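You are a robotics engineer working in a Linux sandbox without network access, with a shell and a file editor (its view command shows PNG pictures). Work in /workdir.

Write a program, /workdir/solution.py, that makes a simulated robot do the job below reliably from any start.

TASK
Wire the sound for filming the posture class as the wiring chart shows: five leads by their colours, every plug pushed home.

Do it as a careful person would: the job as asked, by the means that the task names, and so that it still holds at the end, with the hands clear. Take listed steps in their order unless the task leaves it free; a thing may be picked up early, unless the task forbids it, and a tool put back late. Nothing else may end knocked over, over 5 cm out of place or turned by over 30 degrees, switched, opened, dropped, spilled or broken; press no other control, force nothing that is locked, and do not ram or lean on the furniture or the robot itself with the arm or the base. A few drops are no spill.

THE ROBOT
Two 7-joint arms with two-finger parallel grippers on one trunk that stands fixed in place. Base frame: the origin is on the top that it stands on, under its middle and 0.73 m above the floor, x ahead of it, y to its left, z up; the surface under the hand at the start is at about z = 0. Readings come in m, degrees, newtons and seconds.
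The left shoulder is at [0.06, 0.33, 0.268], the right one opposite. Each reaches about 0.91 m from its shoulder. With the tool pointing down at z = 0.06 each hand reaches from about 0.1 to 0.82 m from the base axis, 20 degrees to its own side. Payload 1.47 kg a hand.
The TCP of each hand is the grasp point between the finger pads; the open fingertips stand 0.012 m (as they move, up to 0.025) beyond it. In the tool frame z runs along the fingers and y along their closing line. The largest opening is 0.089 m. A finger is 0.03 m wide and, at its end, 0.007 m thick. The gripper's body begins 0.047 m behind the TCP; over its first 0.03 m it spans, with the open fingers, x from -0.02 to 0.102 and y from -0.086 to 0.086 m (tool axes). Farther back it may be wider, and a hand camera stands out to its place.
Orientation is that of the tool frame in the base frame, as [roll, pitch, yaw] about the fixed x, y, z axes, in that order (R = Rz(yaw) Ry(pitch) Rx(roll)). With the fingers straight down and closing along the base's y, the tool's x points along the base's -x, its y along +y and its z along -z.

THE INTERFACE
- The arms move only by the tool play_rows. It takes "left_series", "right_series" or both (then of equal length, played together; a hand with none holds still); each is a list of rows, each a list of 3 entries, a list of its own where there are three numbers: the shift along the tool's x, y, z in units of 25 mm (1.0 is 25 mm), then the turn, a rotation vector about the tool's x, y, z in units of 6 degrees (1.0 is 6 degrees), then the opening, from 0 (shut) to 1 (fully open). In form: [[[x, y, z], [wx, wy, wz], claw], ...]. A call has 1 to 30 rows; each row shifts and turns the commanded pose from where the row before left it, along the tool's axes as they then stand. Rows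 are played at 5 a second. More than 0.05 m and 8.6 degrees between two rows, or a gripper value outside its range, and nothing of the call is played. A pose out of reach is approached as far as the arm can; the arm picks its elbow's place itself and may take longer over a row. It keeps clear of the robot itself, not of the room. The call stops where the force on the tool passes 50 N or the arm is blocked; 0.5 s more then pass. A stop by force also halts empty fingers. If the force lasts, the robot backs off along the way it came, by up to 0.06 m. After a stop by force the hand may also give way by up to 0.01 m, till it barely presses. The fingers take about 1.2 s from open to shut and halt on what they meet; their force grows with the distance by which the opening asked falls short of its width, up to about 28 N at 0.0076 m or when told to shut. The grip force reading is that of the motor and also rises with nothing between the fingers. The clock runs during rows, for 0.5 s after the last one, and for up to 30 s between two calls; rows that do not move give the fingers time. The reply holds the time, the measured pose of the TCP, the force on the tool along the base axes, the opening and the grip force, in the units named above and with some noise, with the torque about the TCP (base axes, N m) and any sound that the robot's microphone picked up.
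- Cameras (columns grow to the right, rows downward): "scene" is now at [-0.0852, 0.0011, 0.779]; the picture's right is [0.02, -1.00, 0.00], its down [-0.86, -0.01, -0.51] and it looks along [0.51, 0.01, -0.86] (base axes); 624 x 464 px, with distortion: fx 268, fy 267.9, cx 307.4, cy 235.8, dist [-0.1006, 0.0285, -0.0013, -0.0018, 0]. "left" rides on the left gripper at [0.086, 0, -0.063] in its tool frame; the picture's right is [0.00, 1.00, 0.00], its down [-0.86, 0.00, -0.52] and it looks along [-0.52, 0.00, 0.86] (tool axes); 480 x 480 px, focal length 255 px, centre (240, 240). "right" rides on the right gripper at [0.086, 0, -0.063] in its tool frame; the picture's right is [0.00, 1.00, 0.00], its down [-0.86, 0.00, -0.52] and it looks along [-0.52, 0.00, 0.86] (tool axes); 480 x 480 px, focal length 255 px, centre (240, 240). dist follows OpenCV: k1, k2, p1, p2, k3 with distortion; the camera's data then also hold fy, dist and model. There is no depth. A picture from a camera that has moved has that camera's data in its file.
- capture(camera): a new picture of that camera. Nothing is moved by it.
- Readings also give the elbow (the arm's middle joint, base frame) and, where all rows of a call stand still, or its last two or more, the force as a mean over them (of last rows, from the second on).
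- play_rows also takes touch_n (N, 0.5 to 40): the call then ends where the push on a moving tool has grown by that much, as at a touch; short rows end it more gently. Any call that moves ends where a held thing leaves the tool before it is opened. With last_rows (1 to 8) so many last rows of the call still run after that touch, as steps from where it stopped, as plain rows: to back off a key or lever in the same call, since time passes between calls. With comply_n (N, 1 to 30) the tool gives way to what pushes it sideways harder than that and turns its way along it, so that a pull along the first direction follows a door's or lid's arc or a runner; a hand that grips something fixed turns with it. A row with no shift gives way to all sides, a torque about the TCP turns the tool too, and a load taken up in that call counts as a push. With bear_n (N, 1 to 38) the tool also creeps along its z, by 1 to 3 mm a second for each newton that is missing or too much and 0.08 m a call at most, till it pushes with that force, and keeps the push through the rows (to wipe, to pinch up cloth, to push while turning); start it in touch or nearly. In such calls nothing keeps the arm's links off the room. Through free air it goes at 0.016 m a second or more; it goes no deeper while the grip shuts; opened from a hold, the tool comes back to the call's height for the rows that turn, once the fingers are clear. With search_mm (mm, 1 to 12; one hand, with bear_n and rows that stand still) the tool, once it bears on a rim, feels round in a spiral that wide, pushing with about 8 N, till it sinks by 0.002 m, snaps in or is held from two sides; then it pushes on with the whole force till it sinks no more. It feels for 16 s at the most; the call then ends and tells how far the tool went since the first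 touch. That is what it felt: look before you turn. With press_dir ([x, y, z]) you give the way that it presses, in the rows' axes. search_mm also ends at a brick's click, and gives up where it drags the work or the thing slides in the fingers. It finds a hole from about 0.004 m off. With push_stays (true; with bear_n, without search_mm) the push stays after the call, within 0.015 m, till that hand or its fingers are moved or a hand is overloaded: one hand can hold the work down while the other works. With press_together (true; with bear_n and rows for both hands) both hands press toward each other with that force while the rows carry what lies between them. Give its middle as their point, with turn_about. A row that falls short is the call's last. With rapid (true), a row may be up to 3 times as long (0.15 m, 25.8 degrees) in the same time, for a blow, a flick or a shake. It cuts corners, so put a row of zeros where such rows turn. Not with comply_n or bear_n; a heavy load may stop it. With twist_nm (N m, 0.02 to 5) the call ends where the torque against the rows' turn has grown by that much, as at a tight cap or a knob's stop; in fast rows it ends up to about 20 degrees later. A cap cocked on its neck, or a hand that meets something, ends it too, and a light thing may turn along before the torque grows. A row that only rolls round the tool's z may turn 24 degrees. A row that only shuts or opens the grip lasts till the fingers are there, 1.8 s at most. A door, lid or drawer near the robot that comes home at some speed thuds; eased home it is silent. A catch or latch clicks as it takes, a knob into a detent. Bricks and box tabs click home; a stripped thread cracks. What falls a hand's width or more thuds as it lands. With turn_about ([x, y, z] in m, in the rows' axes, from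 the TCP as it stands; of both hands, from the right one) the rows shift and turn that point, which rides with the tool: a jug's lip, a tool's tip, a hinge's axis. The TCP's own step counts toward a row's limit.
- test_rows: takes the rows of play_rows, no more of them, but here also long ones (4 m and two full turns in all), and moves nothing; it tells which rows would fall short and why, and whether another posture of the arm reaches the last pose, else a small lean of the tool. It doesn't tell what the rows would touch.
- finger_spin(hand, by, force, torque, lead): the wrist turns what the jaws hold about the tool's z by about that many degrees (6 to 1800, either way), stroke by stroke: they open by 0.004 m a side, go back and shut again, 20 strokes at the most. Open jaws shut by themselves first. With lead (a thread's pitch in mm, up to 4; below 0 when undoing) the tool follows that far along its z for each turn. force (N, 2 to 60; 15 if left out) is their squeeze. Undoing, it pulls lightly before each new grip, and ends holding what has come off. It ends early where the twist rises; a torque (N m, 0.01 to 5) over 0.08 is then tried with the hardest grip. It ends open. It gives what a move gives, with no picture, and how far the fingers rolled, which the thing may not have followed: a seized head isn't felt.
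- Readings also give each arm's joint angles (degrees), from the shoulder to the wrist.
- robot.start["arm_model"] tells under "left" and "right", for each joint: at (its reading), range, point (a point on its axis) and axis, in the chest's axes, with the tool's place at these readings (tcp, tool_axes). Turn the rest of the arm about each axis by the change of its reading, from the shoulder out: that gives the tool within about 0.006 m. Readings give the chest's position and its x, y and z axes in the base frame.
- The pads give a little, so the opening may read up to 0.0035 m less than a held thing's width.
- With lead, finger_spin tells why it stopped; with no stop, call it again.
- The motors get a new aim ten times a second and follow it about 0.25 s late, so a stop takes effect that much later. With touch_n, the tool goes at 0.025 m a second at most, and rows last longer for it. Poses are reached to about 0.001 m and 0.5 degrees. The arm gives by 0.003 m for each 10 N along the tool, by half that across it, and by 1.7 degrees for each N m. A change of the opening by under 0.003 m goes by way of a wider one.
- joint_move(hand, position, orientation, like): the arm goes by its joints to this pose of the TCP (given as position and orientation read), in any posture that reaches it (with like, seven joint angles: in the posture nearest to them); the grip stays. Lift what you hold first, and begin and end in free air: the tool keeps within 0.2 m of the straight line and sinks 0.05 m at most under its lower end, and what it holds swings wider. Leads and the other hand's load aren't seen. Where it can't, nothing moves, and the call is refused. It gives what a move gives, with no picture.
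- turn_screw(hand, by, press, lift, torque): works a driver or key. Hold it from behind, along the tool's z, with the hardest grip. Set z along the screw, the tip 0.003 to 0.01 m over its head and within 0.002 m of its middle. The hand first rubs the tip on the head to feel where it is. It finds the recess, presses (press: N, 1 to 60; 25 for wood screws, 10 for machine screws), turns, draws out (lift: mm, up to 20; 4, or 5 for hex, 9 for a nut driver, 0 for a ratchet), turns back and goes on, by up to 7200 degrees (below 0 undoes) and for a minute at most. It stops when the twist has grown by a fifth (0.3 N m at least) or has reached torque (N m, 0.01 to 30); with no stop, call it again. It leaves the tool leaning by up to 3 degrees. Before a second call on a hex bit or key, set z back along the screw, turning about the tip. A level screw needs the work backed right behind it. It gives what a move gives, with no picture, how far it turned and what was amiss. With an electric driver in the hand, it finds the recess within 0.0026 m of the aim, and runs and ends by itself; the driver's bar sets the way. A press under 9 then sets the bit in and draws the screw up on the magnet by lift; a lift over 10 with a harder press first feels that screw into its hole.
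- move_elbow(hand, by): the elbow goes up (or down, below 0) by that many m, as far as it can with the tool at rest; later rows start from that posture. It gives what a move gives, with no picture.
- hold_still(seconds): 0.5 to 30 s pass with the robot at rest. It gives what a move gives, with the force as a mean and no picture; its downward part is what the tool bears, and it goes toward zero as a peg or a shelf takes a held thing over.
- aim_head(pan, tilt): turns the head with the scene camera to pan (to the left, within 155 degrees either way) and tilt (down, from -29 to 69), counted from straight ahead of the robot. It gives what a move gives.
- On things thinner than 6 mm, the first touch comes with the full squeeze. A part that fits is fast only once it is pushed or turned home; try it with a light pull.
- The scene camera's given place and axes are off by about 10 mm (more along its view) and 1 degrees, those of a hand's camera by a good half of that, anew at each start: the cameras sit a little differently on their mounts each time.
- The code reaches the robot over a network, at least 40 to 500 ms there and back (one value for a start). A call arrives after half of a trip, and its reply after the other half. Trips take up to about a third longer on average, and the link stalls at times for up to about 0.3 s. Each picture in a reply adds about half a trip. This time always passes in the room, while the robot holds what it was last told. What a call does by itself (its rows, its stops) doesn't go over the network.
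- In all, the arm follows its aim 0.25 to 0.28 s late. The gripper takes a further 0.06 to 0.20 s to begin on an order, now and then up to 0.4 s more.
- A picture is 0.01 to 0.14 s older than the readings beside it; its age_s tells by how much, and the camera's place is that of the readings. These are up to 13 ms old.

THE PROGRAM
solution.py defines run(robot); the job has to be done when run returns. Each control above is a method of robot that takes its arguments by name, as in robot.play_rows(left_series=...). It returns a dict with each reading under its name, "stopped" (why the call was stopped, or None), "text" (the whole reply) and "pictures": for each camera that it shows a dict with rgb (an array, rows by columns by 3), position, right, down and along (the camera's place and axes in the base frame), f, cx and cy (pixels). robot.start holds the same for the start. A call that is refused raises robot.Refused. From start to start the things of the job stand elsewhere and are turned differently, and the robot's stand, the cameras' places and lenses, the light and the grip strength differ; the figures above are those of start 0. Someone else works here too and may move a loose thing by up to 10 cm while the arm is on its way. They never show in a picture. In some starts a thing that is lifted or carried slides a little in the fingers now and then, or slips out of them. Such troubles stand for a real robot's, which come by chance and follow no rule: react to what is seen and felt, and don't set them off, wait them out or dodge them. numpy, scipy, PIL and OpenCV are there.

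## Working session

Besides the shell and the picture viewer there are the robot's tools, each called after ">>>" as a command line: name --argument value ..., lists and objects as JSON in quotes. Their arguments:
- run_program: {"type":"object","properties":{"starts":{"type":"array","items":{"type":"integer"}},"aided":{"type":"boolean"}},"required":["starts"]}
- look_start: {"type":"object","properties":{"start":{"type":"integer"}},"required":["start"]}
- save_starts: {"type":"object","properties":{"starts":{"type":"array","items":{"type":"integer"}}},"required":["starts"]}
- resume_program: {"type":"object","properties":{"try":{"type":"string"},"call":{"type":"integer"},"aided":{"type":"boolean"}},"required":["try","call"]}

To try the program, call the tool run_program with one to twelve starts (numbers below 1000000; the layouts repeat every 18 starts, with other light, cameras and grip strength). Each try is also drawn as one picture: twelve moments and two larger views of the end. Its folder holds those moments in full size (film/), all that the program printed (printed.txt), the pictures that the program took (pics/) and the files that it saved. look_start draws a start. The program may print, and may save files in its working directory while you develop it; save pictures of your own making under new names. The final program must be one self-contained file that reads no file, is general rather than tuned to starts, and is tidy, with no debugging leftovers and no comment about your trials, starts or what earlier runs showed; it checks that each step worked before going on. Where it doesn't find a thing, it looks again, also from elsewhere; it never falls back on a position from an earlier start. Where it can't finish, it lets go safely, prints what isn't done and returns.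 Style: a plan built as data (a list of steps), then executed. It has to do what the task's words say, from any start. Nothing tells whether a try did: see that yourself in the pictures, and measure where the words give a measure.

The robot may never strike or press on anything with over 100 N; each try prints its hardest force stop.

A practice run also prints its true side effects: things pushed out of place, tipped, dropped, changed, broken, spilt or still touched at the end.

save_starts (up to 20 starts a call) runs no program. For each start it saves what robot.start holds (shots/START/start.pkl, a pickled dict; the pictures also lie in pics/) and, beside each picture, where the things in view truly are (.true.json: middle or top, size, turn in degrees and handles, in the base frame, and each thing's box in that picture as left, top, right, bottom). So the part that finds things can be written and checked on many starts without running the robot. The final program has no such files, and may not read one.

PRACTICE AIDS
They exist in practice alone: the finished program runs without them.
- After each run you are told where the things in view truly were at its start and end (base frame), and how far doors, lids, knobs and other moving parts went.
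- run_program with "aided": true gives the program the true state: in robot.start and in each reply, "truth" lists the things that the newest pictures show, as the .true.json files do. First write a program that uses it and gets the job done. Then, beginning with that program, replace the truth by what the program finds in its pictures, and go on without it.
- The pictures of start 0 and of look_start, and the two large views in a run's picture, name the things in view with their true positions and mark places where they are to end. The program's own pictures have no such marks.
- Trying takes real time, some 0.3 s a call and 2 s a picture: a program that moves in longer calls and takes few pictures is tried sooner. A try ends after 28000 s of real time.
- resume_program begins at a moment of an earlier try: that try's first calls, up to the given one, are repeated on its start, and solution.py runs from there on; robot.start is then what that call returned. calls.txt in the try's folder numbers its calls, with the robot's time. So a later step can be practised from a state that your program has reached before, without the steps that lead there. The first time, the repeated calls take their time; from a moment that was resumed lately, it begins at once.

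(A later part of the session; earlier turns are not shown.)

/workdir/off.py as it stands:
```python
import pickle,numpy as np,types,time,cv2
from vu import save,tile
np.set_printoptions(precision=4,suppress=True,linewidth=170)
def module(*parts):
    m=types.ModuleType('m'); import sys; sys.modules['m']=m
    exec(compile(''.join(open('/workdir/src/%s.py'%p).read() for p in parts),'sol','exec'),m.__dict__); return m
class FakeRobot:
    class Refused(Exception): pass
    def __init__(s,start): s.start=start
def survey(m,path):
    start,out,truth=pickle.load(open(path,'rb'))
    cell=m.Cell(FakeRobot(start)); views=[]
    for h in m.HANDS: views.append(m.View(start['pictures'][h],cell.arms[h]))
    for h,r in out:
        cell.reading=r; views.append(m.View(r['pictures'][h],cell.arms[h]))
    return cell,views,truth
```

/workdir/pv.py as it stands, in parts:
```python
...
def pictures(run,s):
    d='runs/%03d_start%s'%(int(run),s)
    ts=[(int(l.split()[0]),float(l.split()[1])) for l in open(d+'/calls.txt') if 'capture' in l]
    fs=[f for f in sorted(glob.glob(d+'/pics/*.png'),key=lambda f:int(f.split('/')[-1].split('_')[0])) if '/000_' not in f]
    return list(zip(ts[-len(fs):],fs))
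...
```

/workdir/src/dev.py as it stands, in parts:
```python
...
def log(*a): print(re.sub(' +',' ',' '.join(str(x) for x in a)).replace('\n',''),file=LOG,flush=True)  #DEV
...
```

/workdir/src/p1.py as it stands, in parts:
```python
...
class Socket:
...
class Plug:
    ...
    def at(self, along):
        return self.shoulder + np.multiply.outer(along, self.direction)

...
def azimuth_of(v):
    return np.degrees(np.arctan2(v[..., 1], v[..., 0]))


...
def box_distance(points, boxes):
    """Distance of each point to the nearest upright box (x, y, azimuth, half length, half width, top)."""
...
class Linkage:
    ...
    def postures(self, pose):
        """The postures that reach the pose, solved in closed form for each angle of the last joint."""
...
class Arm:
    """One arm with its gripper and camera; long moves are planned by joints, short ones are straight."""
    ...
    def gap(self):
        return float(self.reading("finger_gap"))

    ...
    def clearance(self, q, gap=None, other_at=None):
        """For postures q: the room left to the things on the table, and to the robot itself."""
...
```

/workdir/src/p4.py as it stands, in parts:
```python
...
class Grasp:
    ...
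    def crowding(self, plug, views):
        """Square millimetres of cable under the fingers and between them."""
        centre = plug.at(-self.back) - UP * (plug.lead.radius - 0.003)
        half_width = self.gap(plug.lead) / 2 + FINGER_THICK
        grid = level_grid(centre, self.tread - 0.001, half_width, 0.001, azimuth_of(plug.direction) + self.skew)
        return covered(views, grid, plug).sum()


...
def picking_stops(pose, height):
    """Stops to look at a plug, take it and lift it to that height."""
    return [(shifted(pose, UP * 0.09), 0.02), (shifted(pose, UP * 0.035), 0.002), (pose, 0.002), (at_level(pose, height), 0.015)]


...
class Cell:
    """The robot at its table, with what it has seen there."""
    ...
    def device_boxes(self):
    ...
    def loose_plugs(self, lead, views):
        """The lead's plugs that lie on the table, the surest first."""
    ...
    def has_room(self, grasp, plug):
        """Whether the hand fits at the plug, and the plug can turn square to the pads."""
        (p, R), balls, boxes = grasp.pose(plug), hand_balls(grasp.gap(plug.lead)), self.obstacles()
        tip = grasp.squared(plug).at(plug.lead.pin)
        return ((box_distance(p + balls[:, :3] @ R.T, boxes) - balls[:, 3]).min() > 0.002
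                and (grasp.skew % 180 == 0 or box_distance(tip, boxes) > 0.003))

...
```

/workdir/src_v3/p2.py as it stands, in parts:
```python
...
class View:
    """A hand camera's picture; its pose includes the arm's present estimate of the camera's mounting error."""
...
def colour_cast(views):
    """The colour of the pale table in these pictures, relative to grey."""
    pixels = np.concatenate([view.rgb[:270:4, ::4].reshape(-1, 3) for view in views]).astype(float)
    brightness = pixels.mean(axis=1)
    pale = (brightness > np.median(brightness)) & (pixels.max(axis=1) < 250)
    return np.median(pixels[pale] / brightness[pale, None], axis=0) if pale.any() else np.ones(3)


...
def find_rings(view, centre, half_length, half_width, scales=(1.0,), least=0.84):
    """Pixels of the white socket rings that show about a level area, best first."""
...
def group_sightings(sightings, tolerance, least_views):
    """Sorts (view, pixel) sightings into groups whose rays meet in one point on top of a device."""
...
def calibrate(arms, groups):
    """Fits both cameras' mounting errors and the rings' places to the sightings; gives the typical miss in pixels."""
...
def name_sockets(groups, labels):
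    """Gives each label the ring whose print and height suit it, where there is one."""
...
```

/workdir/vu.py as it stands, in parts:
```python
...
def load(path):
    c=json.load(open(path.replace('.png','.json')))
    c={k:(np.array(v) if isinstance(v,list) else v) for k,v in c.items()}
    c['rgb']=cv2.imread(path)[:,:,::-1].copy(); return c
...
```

View /workdir/v/a.png

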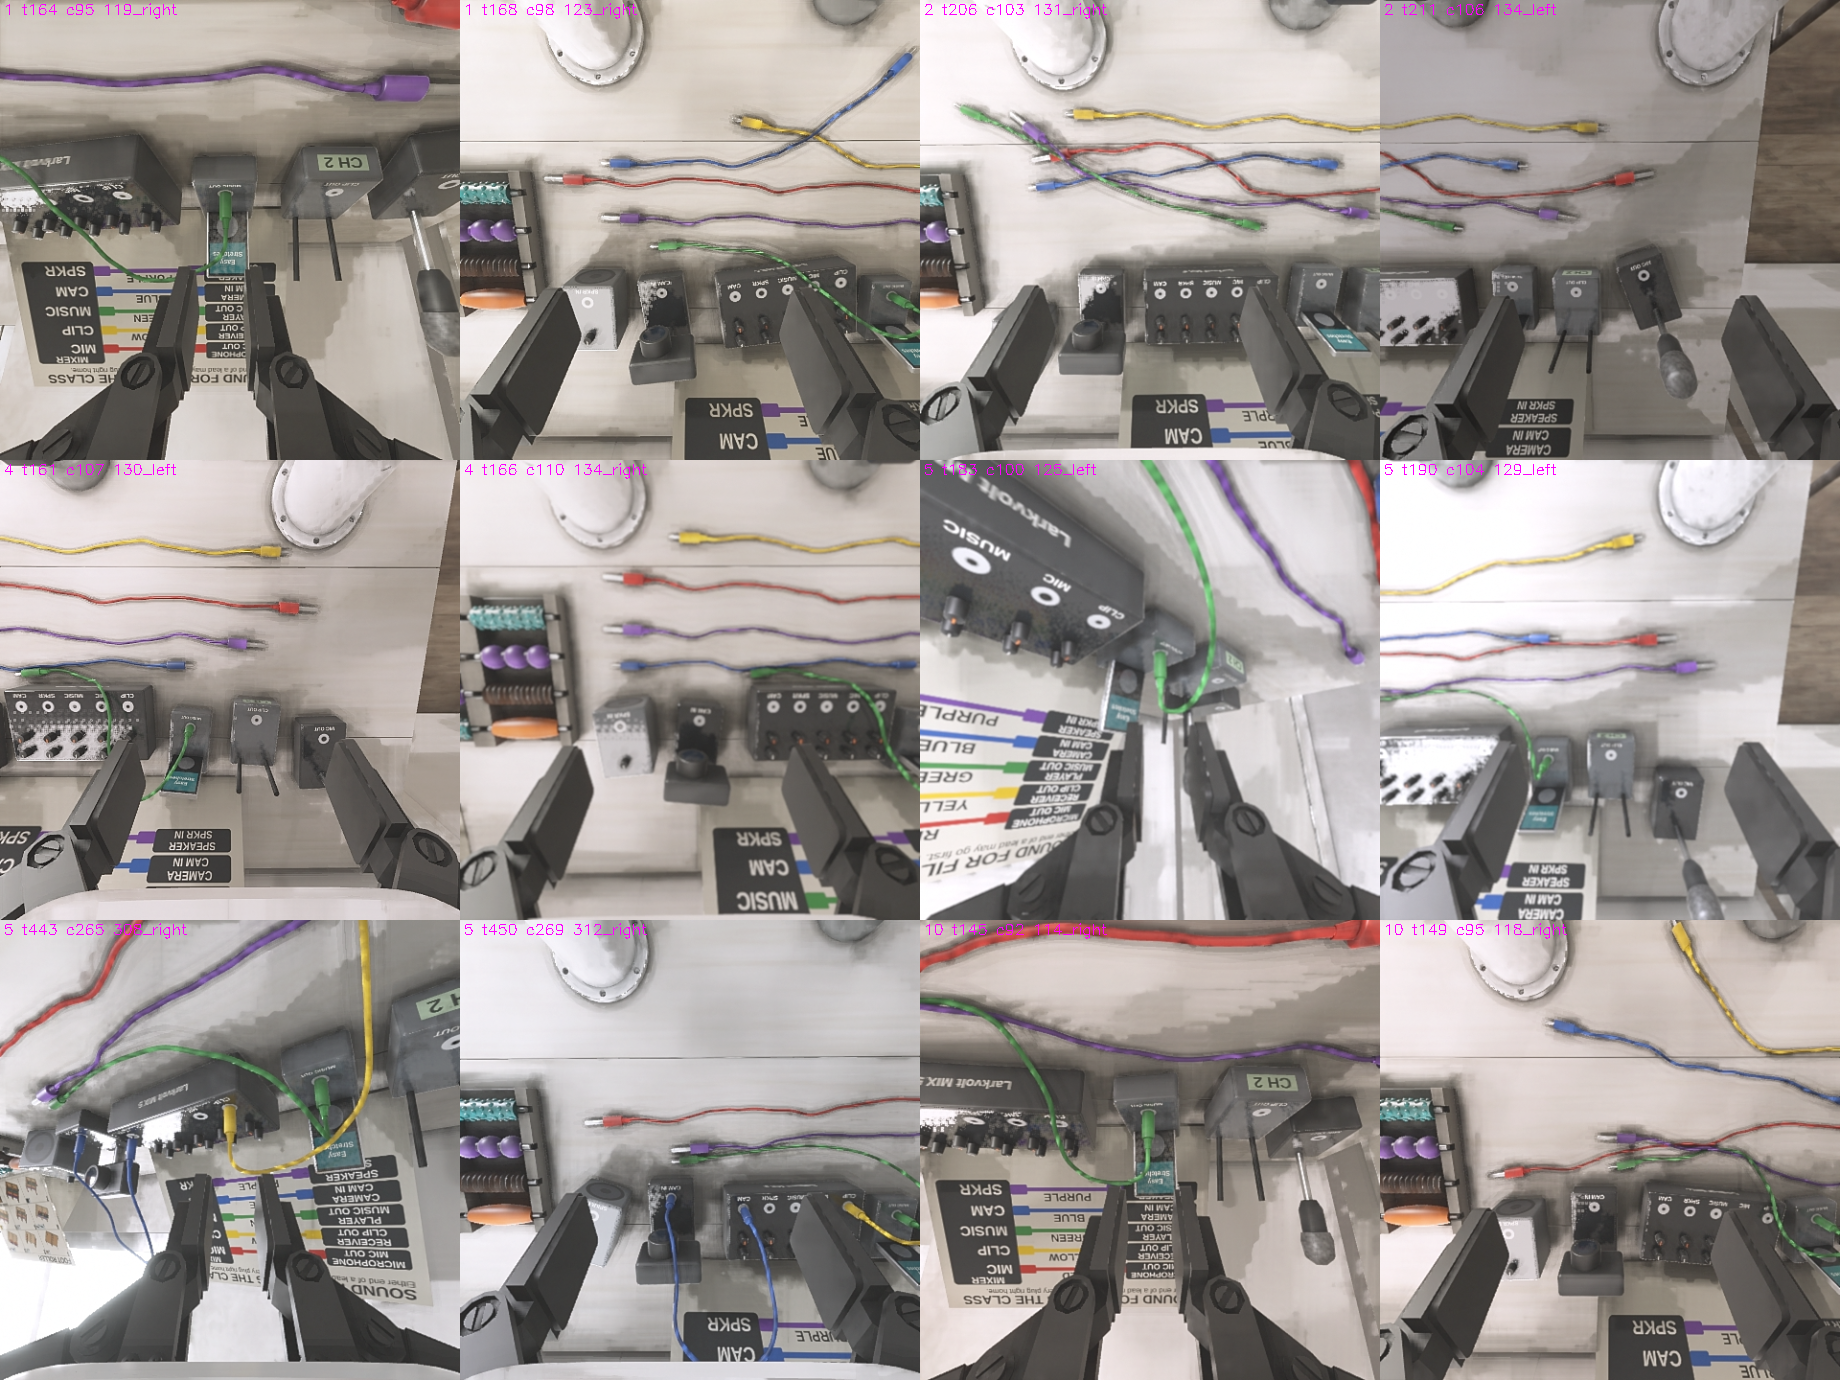

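```bash
cd /workdir; cat > replay.py <<'E'
from off import *
from vu import load
from pv import pictures
import os,re,sys
m=module('p1','p2','p3','p4','dev'); m.log=lambda *a:None
def view(cell,f,gap=0.089):
    h='left' if 'left' in f else 'right'; arm=cell.arms[h]; v0=m.View(cell.robot.start['pictures'][h],arm); v=m.View(load(f),arm)
    p0,R0=cell.start_pose[h]; Rt=v.given_axes@v0.given_axes.T@R0; v.hand_pose=(v.given_place-Rt@R0.T@(v0.given_place-p0),Rt); v.gap=gap; return v
def cell_at(run,s,t,n=2):
    cell=m.Cell(FakeRobot(pickle.load(open(f'shots/{s%18}/start.pkl','rb')))); cell.start_pose={h:a.pose for h,a in cell.arms.items()}
    P=pictures(run,s); c=f'v/cell{run}_{s}.pkl'; arms=list(cell.arms.values())
    if not os.path.exists(c):
        V=[view(cell,f) for _,f in P[:9]]
        S=[(v,p) for v in V for p in m.find_rings(v,np.array([0.45,0,0.045]),0.15,0.58,scales=(0.93,1.1))]
        for tol in (0.014,0.004): G=m.group_sightings(S,tol,2); m.calibrate(arms,G)
        K=m.name_sockets(m.group_sightings(S,0.002,2),list(m.PANELS))
        pickle.dump(({k:(x.place,x.turn) for k,x in K.items()},[(a.mount,m.colour_cast([v for v in V if v.arm is a])) for a in arms]),open(c,'wb'))
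    K,A=pickle.load(open(c,'rb')); cell.sockets={k:m.Socket(k,*x) for k,x in K.items()}
    for a,(mo,w) in zip(arms,A): a.mount,a.white=mo,w
    now=0
    for l in open(f'runs/{run:03d}_start{s}/log.txt'):
        if l.startswith('=='): now=float(l.split()[-1]); lead=[x for x in m.LEADS if x.colour==l.split()[1]][0]
        if now>=t-1: break
        if l.startswith('DONE'): cell.sockets[re.match(r'DONE (.*) (True|False)',l)[1]].lead=lead
    cell.views=[view(cell,f) for (c,tt),f in P if tt>t+1.2][:n]
    return cell
L={l.colour[0]:l for l in m.LEADS}
def why(cell,plug):
    out={}
    for g in m.SHIFTING_GRASPS:
        if not cell.has_room(g,plug): k='room'
        elif g.crowding(plug,cell.views)>60: k='crowd'
        else:
            pose=g.pose(plug); k=''
            for a in cell.arms.values():
                for i,(ps,mg) in enumerate(m.picking_stops(pose,pose[0][2]+.04)):
                    q=a.linkage.postures(ps)
                    if not len(q): k+=f' ik{i}'; break
                    th,ro=a.clearance(q[::3],gap=g.gap(plug.lead),other_at=m.Arm.PARKED)
                    if not ((th>mg)&(ro>.005)).any(): k+=f' thing{i}' if not (th>mg).any() else f' robot{i}'; break
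                else: k+=' ok'
        out[k]=out.get(k,0)+1
    return out
if __name__=='__main__':
  for a in sys.argv[2:]:
    s,t,c=a.split(':'); cell=cell_at(int(sys.argv[1]),int(s),float(t))
    for p in cell.loose_plugs(L[c],cell.views)[:2]:
        print(a,p.shoulder.round(3),round(m.azimuth_of(p.direction)),'dev %.3f'%m.box_distance(p.at(-.014),cell.device_boxes()),why(cell,p))
E
(python3 replay.py 18 1:163:g 4:157:g 4:329:y 5:183:g 5:351:y > v/o1.txt 2>&1 & python3 replay.py 18 5:443:p 10:145:g 10:546:p 12:1015:y 7:85:g > v/o2.txt 2>&1; wait); cat v/o1.txt v/o2.txt | tail -30
```

```text
4:157:g [ 0.304 -0.112  0.006] -80 dev 0.018 {'room': 214, ' thing3 thing3': 2}
4:157:g [0.365 0.097 0.006] -160 dev 0.015 {'room': 216}
4:329:y [0.129 0.281 0.006] 90 dev 0.215 {' robot0 robot0': 52, ' ik0 robot0': 106, ' robot0 ik0': 11, ' ik0 ik0': 11, ' ok robot0': 1, 'crowd': 32, ' robot1 robot0': 2, ' robot2 robot0': 1}
4:329:y [ 0.111 -0.221  0.006] -90 dev 0.229 {' robot0 robot2': 3, ' robot0 robot0': 41, ' robot0 ik0': 88, ' robot0 robot1': 10, ' robot0 ok': 6, ' ik0 ik0': 15, ' ik0 robot0': 4, ' robot0 ik1': 4, ' robot0 thing1': 1, 'crowd': 44}
5:351:y [0.118 0.232 0.006] 100 dev 0.277 {' robot0 robot0': 41, ' ik0 robot0': 94, ' ok robot0': 7, ' robot2 robot0': 5, ' thing0 robot0': 2, ' robot1 robot0': 3, ' ik0 ik0': 14, ' robot0 ik0': 3, ' ik1 robot0': 2, ' robot3 robot0': 1, 'crowd': 44}
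5:351:y [ 0.209 -0.261  0.006] -80 dev 0.172 {' robot0 ok': 80, ' robot0 ik1': 21, ' robot0 robot2': 4, ' robot0 robot0': 25, ' robot0 ik0': 57, 'room': 14, ' ik0 ok': 2, ' ik0 ik0': 3, ' robot0 robot1': 1, 'crowd': 8, ' ik0 robot3': 1}
5:443:p [0.295 0.332 0.008] 90 dev 0.131 {'room': 216}
Traceback (most recent call last):
  File "/workdir/replay.py", line 46, in <module>
    s,t,c=a.split(':'); cell=cell_at(int(sys.argv[1]),int(s),float(t))
                             ~~~~~~~^^^^^^^^^^^^^^^^^^^^^^^^^^^^^^^^^^
  File "/workdir/replay.py", line 24, in cell_at
    if l.startswith('DONE'): cell.sockets[re.match(r'DONE (.*) (True|False)',l)[1]].lead=lead
                             ~~~~~~~~~~~~^^^^^^^^^^^^^^^^^^^^^^^^^^^^^^^^^^^^^^^^^^
KeyError: 'SPKR IN'
```

```bash
cd /workdir; rm v/cell18_*; python3 - <<'E'
s=open('replay.py').read()
s=s.replace("V=[view(cell,f) for _,f in P[:9]]","t0=[float(l.split()[-1]) for l in open(f'runs/{run:03d}_start{s}/log.txt') if l.startswith('==')][0]; V=[view(cell,f) for (_,tt),f in P if tt<t0][:18]")
s=s.replace("if tt>t+1.2][:n]","if tt>t+.2 and load(f)['position'][2]>.3][:n]")
open('replay.py','w').write(s)
E
(python3 replay.py 18 1:163:g 5:183:g 5:443:p 16:518:g > v/o1.txt 2>&1 & python3 replay.py 18  10:145:g 10:546:p 7:85:g 2:491:g > v/o2.txt 2>&1; wait); cat v/o1.txt v/o2.txt | cut -c1-250| tail -30; grep -v "^ push\|^close\|^ tap\|^ try" runs/018_start13/log.txt | awk '/== purple SPKR IN/{f=1} f' | head -32 | cut -c1-130
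```

```text
1:163:g [0.438 0.123 0.006] -120 dev 0.004 {'room': 216}
1:163:g [ 0.351 -0.256  0.006] -90 dev 0.044 {' ok ok': 123, 'room': 46, ' ik2 ok': 4, ' robot2 ok': 2, ' robot1 ok': 12, ' ik0 ok': 19, 'crowd': 8, ' ok robot2': 1, ' ik0 ik0': 1}
5:183:g [0.444 0.127 0.006] -120 dev 0.002 {'room': 216}
5:183:g [ 0.354 -0.228  0.006] -80 dev 0.026 {'crowd': 55, 'room': 156, ' ok ok': 3, ' robot2 ok': 2}
5:443:p [0.296 0.332 0.008] 90 dev 0.131 {' ok ok': 86, ' ok robot0': 6, ' ik1 robot0': 20, ' ik0 robot0': 20, ' ok ik0': 48, ' ik1 ik0': 4, 'crowd': 32}
5:443:p [ 0.335 -0.211  0.008] -80 dev 0.046 {'crowd': 184, 'room': 32}
16:518:g [0.444 0.125 0.006] -120 dev 0.003 {'room': 216}
16:518:g [ 0.285 -0.241  0.006] -130 dev 0.085 {'room': 12, 'crowd': 183, ' ik0 ik0': 3, ' robot0 ik0': 6, ' ok ok': 12}
10:145:g [0.446 0.126 0.006] -120 dev 0.003 {'room': 216}
10:145:g [ 0.362 -0.199  0.006] -70 dev 0.036 {' ik2 thing3': 3, ' ok ok': 41, ' thing3 thing3': 16, ' ik1 thing3': 2, 'room': 108, 'crowd': 42, ' ik0 ok': 2, ' ik2 ok': 1, ' ok robot2': 1}
10:546:p [ 0.332 -0.473  0.008] 100 dev 0.126 {'room': 216}
10:546:p [0.378 0.024 0.008] 90 dev 0.020 {'room': 216}
7:85:g [0.339 0.085 0.006] 90 dev 0.049 {'crowd': 191, 'room': 16, ' ok ok': 7, ' ik2 robot0': 1, ' ok ik1': 1}
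2:491:g [ 0.193 -0.254  0.006] -110 dev 0.192 {' robot0 ok': 14, 'crowd': 176, ' ik0 ik0': 9, ' ik0 ok': 1, ' robot0 ik0': 9, ' robot0 robot1': 2, ' ik0 robot0': 2, ' ok ok': 3}
== purple SPKR IN t 628.4
move [ 0.248 -0.429 0.008] -90 right G(14,180,25,0) None 3.5 [ -33. -32. -10. 165. 15. 65. -139.]
then G(14,180,25,0) None 3.8 3
shut 0.0146 [ 0.8 -0.1 0. ] TRUE [ 0.9 -0.9 -0.5] tilt 90
lay [ 0.208 -0.391 0.008] -94 False
== purple SPKR IN t 670.2
move [ 0.215 -0.397 0.008] -70 right G(14,180,25,0) None 5.3 [ -14. -44. -26. 169. -2. 72. -139.]
then G(6,180,25,0) None 5.3 4
shut 0.0145 [-0.4 0.9 -0.3] TRUE [-0.2 0.2 -0.5] tilt 90
lay [ 0.239 -0.389 0.008] -68 False
== purple SPKR IN t 712.0
move [ 0.242 -0.392 0.008] -60 right G(14,180,25,0) None 4.1 [ -2. -37. -30. 165. -3. 69. -142.]
then G(14,180,25,0) None 4.1 1
shut 0.0148 [-0. 0.1 -0.5] TRUE [ 0.1 0.4 -0.5] tilt 90
lay [ 0.263 -0.388 0.008] -61 False
== purple SPKR IN t 751.2
move [ 0.266 -0.387 0.008] -50 right G(14,180,25,0) None 3.4 [ 10. -31. -35. 160. -5. 68. -145.]
then G(14,180,25,0) None 3.4 8
shut 0.0151 [-0.5 0.5 1. ] TRUE [ 0.4 -0.1 -0.5] tilt 90
lay [ 0.264 -0.387 0.008] -56 False
SETBACK plug the purple lead into SPKR IN the purple plug could not be taken so that it fits SPKR IN
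== purple SPKR IN t 788.9
move [ 0.267 -0.388 0.008] -50 right G(14,180,25,0) None 3.5 [ 11. -31. -36. 160. -5. 68. -145.]
then G(14,180,25,0) None 3.4 7
shut 0.0147 [0.5 0.1 0.4] TRUE [ 0. -0.3 -0.5] tilt 90
lay [ 0.265 -0.387 0.008] -54 False
== purple SPKR IN t 825.5
move [ 0.267 -0.387 0.008] -50 right G(14,180,25,0) None 3.6 [ 10. -31. -35. 160. -5. 68. -145.]
then G(14,180,25,0) None 3.4 6
shut 0.015 [1.8 0.6 0.1] TRUE [ 1. 1.1 -0.5] tilt 90
lay [ 0.266 -0.386 0.008] -52 False
== purple SPKR IN t 862.2
```

```bash
cd /workdir; grep -v "^close\|^then" runs/018_start11/log.txt | awk '/== purple SPKR t/{f=1} f' | awk '/^ push|^ tap|^ try/{n++; if(n%4!=1) next} {print}' | sed 's/gap=.*//' | head -48 | cut -c1-130; python3 pv.py 18 5 380 11:905:20
```

```text
== purple SPKR t 989.5
move [0.29 0.071 0.008] 110 right G(22,-30,50,0) 0 22.3 [ 48. -5. 7. 151. 123. 24. -142.]
shut 0.0155 [-0.1 1.1 1.8] TRUE [ 3.2 3.7 -0.5] tilt 90
before 0 [ 30. -30. 39. 160. -36. 32. -84.] F=[-0.3, -0.4, -0.8] 
hover slid 2.0 side 0.7 ring [1.1 0.6 0. ] TRUE [ 0.1 -2.4 -0.6] tilt 8 F=[-0.3, 0.7, -0.7] 
 tap [ 0. 0. -0.5] [-0.6 0.9 0.2] 0.09 F=[0.5, 0.8, 0.5] 
 tap [-9.2 0. 0.1] [-9.6 -0.6 0.5] 0.01 F=[-0.6, 0.3, 1.3] 
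 tap [-2.7 3.3 0.5] [-3.4 3.5 0.8] 0.0 F=[-0.4, 0.7, -0.7] 
 tap [-7.7 2.5 0.6] [-7.9 3.8 0.9] 0.01 F=[0.1, 0.4, 1.1] 
 tap [10.3 -3. 0.6] [ 9.6 -3.9 0.8] 0.0 F=[0.3, -0.5, 0.2] 
 tap [-6.2 -1.5 0.7] [-6.5 -1.4 0.9] 0.0 F=[-0.4, 0.1, 0.9] 
SETBACK plug the purple lead into SPKR the pin did not find the hole
lay [0.267 0.072 0.008] 106 False
== purple SPKR t 1171.5
move [0.286 0.071 0.008] 50 right G(22,-10,50,0) -15 17.1 [ 68. -7. -4. 153. -125. 23. 143.]
shut 0.0153 [0.4 1.4 2.1] TRUE [1.2 1. 0.5] tilt 90
lay [0.287 0.068 0.008] 50 True
== purple SPKR t 1218.0
move [0.29 0.07 0.008] 50 right G(22,-10,50,0) -15 17.1 [ 46. -7. 18. 152. -127. 21. 146.]
shut 0.0149 [-0. 0.3 0.2] TRUE [1.3 1.3 0.5] tilt 90
lay [0.288 0.046 0.008] 45 True
== purple SPKR t 1270.8
move [0.288 0.05 0.008] 50 left G(22,-10,50,0) 15 11.0 [ 83. 10. -4. 133. -43. 74. 146.]
shut 0.015 [ 0.5 -0.6 -0.2] TRUE [ 0.7 -3.6 -0.5] tilt 90
before 15 [ 74. 4. 3. 129. -48. 60. -58.] F=[-0.5, -0.2, -0.7] 
hover slid -1.6 side -0.4 ring [0.2 1. 0. ] TRUE [-0.5 0.2 0.1] tilt 1 F=[-0.5, -0.4, -1.2] 
 tap [ 0. 0. -0.5] [ 0.3 0.4 -4.2] 0.97 F=[0.0, -1.0, -0.9] 
 push [ 0.5 0.2 14.8] F=[0.4, -0.6, 2.7] 
 push [ 0.5 -0.7 5.2] F=[-1.0, 0.7, 8.2] 
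DONE SPKR True TRUE [0.2 0.4 0.7] tilt 0
== red MIC OUT t 1349.8
move [0.21 0.327 0.008] 100 left G(22,0,50,0) -45 18.0 [-15. -38. 69. 161. 2. 76. 134.]
shut 0.0146 [-2.6 1.6 0.6] TRUE [-2.1 -1.7 0.5] tilt 90
SETBACK plug the red lead into MIC OUT the left arm has no clear way
lay [0.205 0.345 0.008] 103 False
== red MIC OUT t 1394.0
move [0.207 0.345 0.008] 100 left G(22,0,50,0) -45 18.5 [-14. -41. 67. 164. 3. 75. 131.]
shut 0.0147 [ 0.2 -1.9 -0.5] TRUE [-0.2 -1.8 -0.5] tilt 90
before -45 [-54. -45. -2. 170. 41. 69. 60.] F=[-0.3, 0.4, 0.5] 
hover slid -1.0 side 0.1 ring [ 0.9 -0.2 0. ] TRUE [-0.9 -0.5 0.3] tilt 1 F=[0.2, 0.3, 0.3] 
 try [ 0.1 0.1 -7.9] F=[-0.4, -0.4, -1.2] 
 push [ 0.5 0.3 11.9] F=[-2.3, 0.9, 6.6] 
 push [0.2 0.2 0.4] F=[-1.8, -0.6, 9.1] 
DONE MIC OUT True TRUE [-0.3 0. 0.3] tilt 1
== red MIC t 1469.2
move [ 0.25 -0.084 0.008] -100 right G(22,0,50,0) 0 9.3 [ 5. 58. 76. 106. -43. 117. -157.]
SETBACK plug the red lead into MIC the hand met something over the red plug
== red MIC t 1502.7
```

View /workdir/v/a.png

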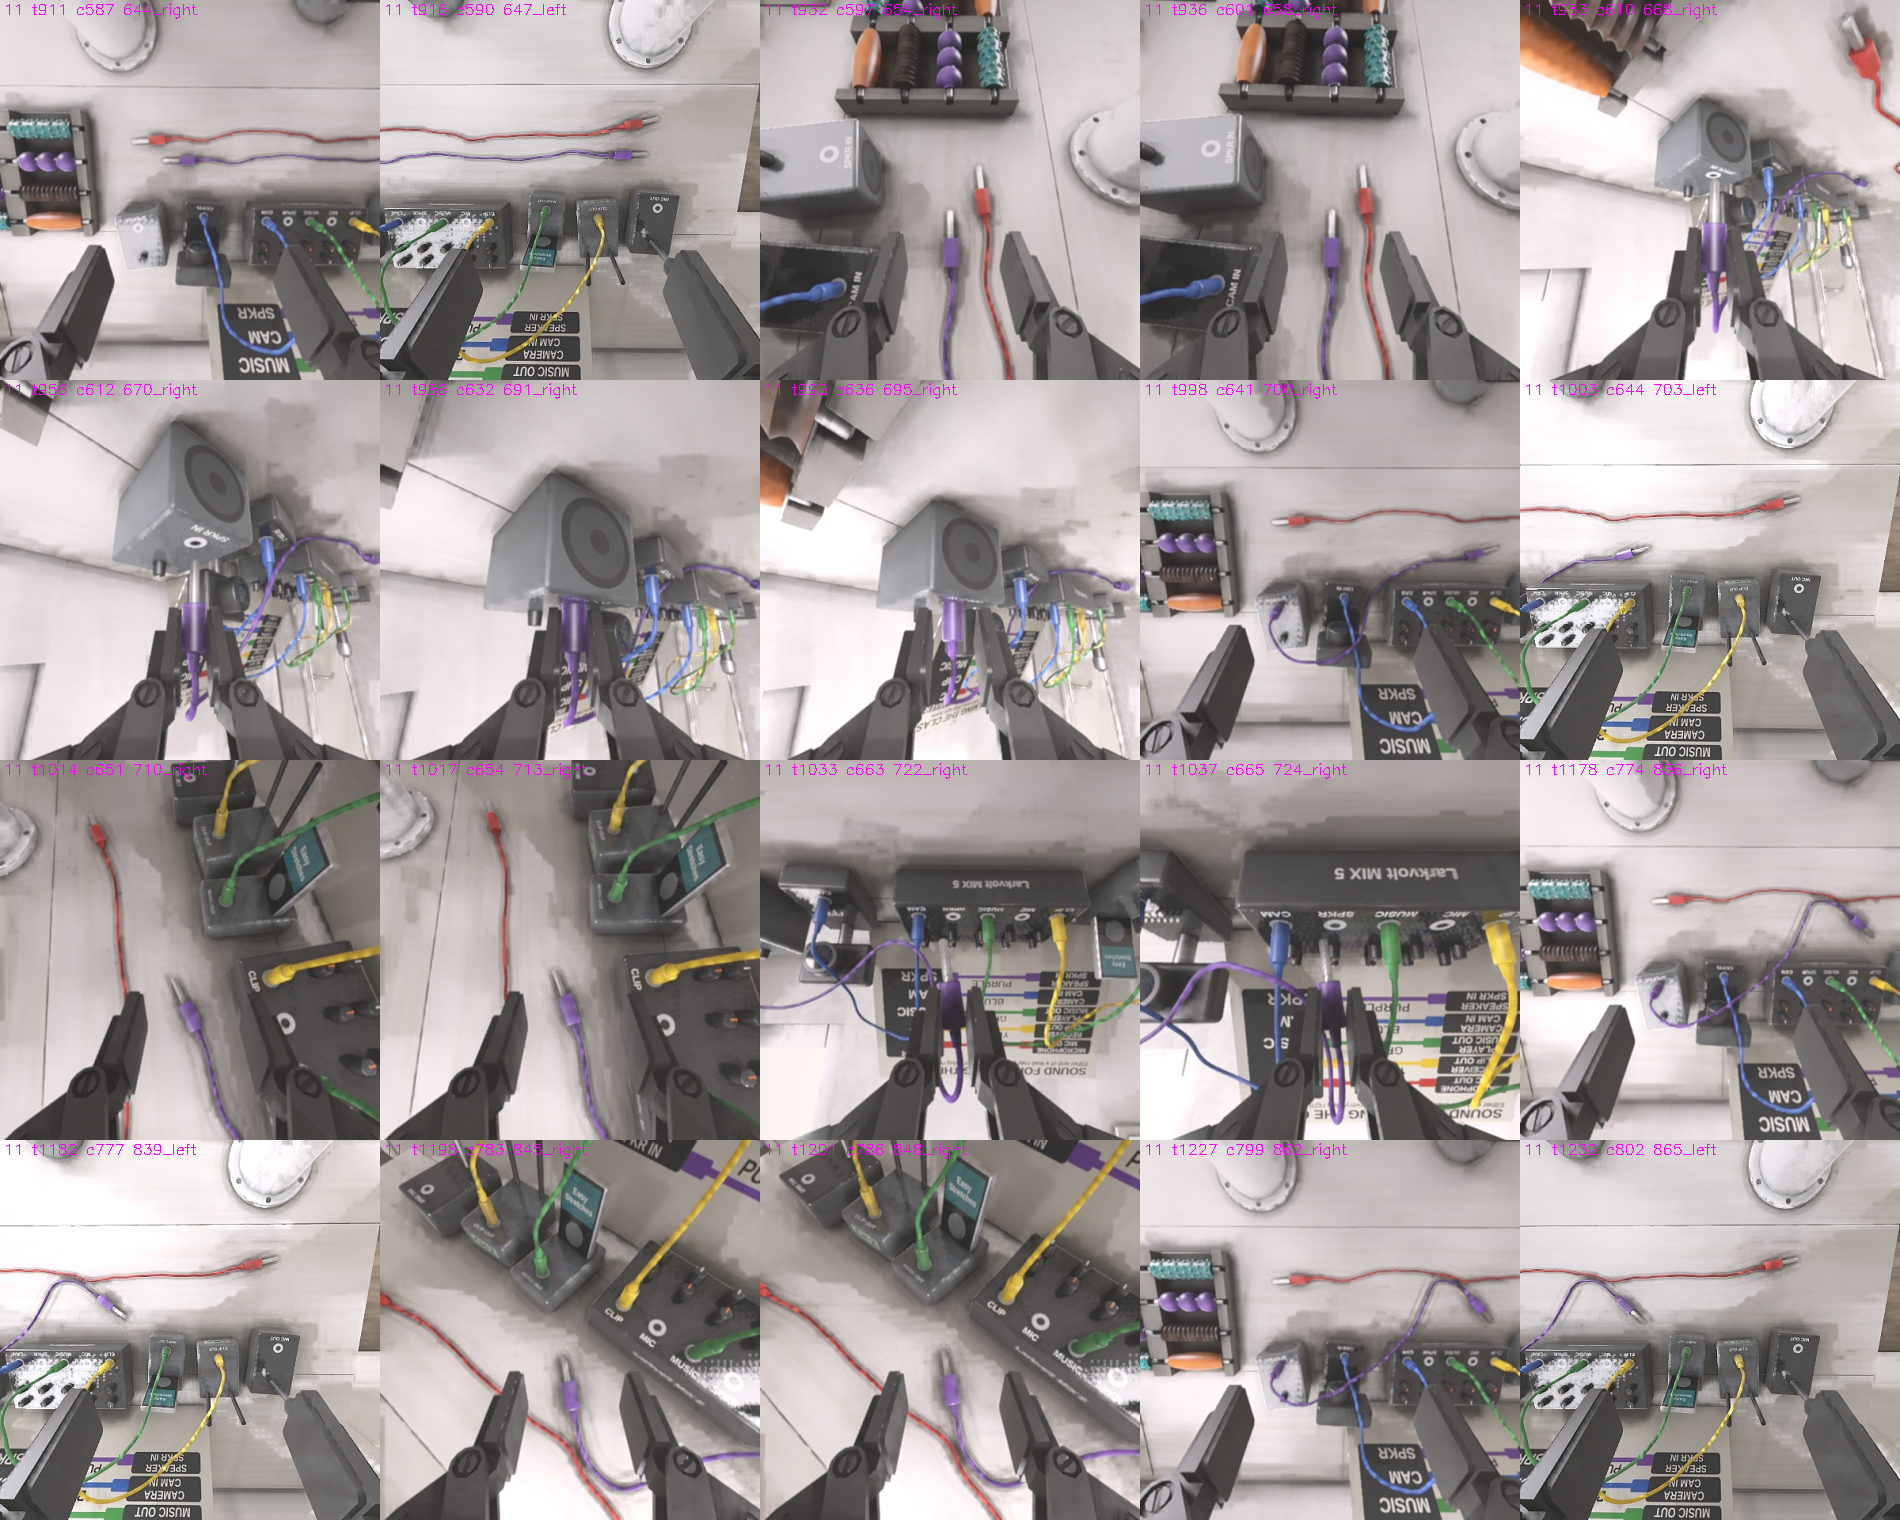

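```bash
cd /workdir; python3 pv.py 18 4 400 11:1290:3 11:1349:1 11:1470:4 11:1505:4; awk '$2>1490 && $2<1506' runs/018_start11/calls.txt | cut -c1-160
```

```text
945 1490.3 s play_rows
946 1492.1 s joint_move
947 1494.0 s joint_move
948 1494.2 s capture
949 1495.4 s play_rows
950 1495.5 s capture
951 1497.2 s play_rows
952 1500.8 s play_rows
953 1502.7 s play_rows
954 1504.7 s joint_move
```

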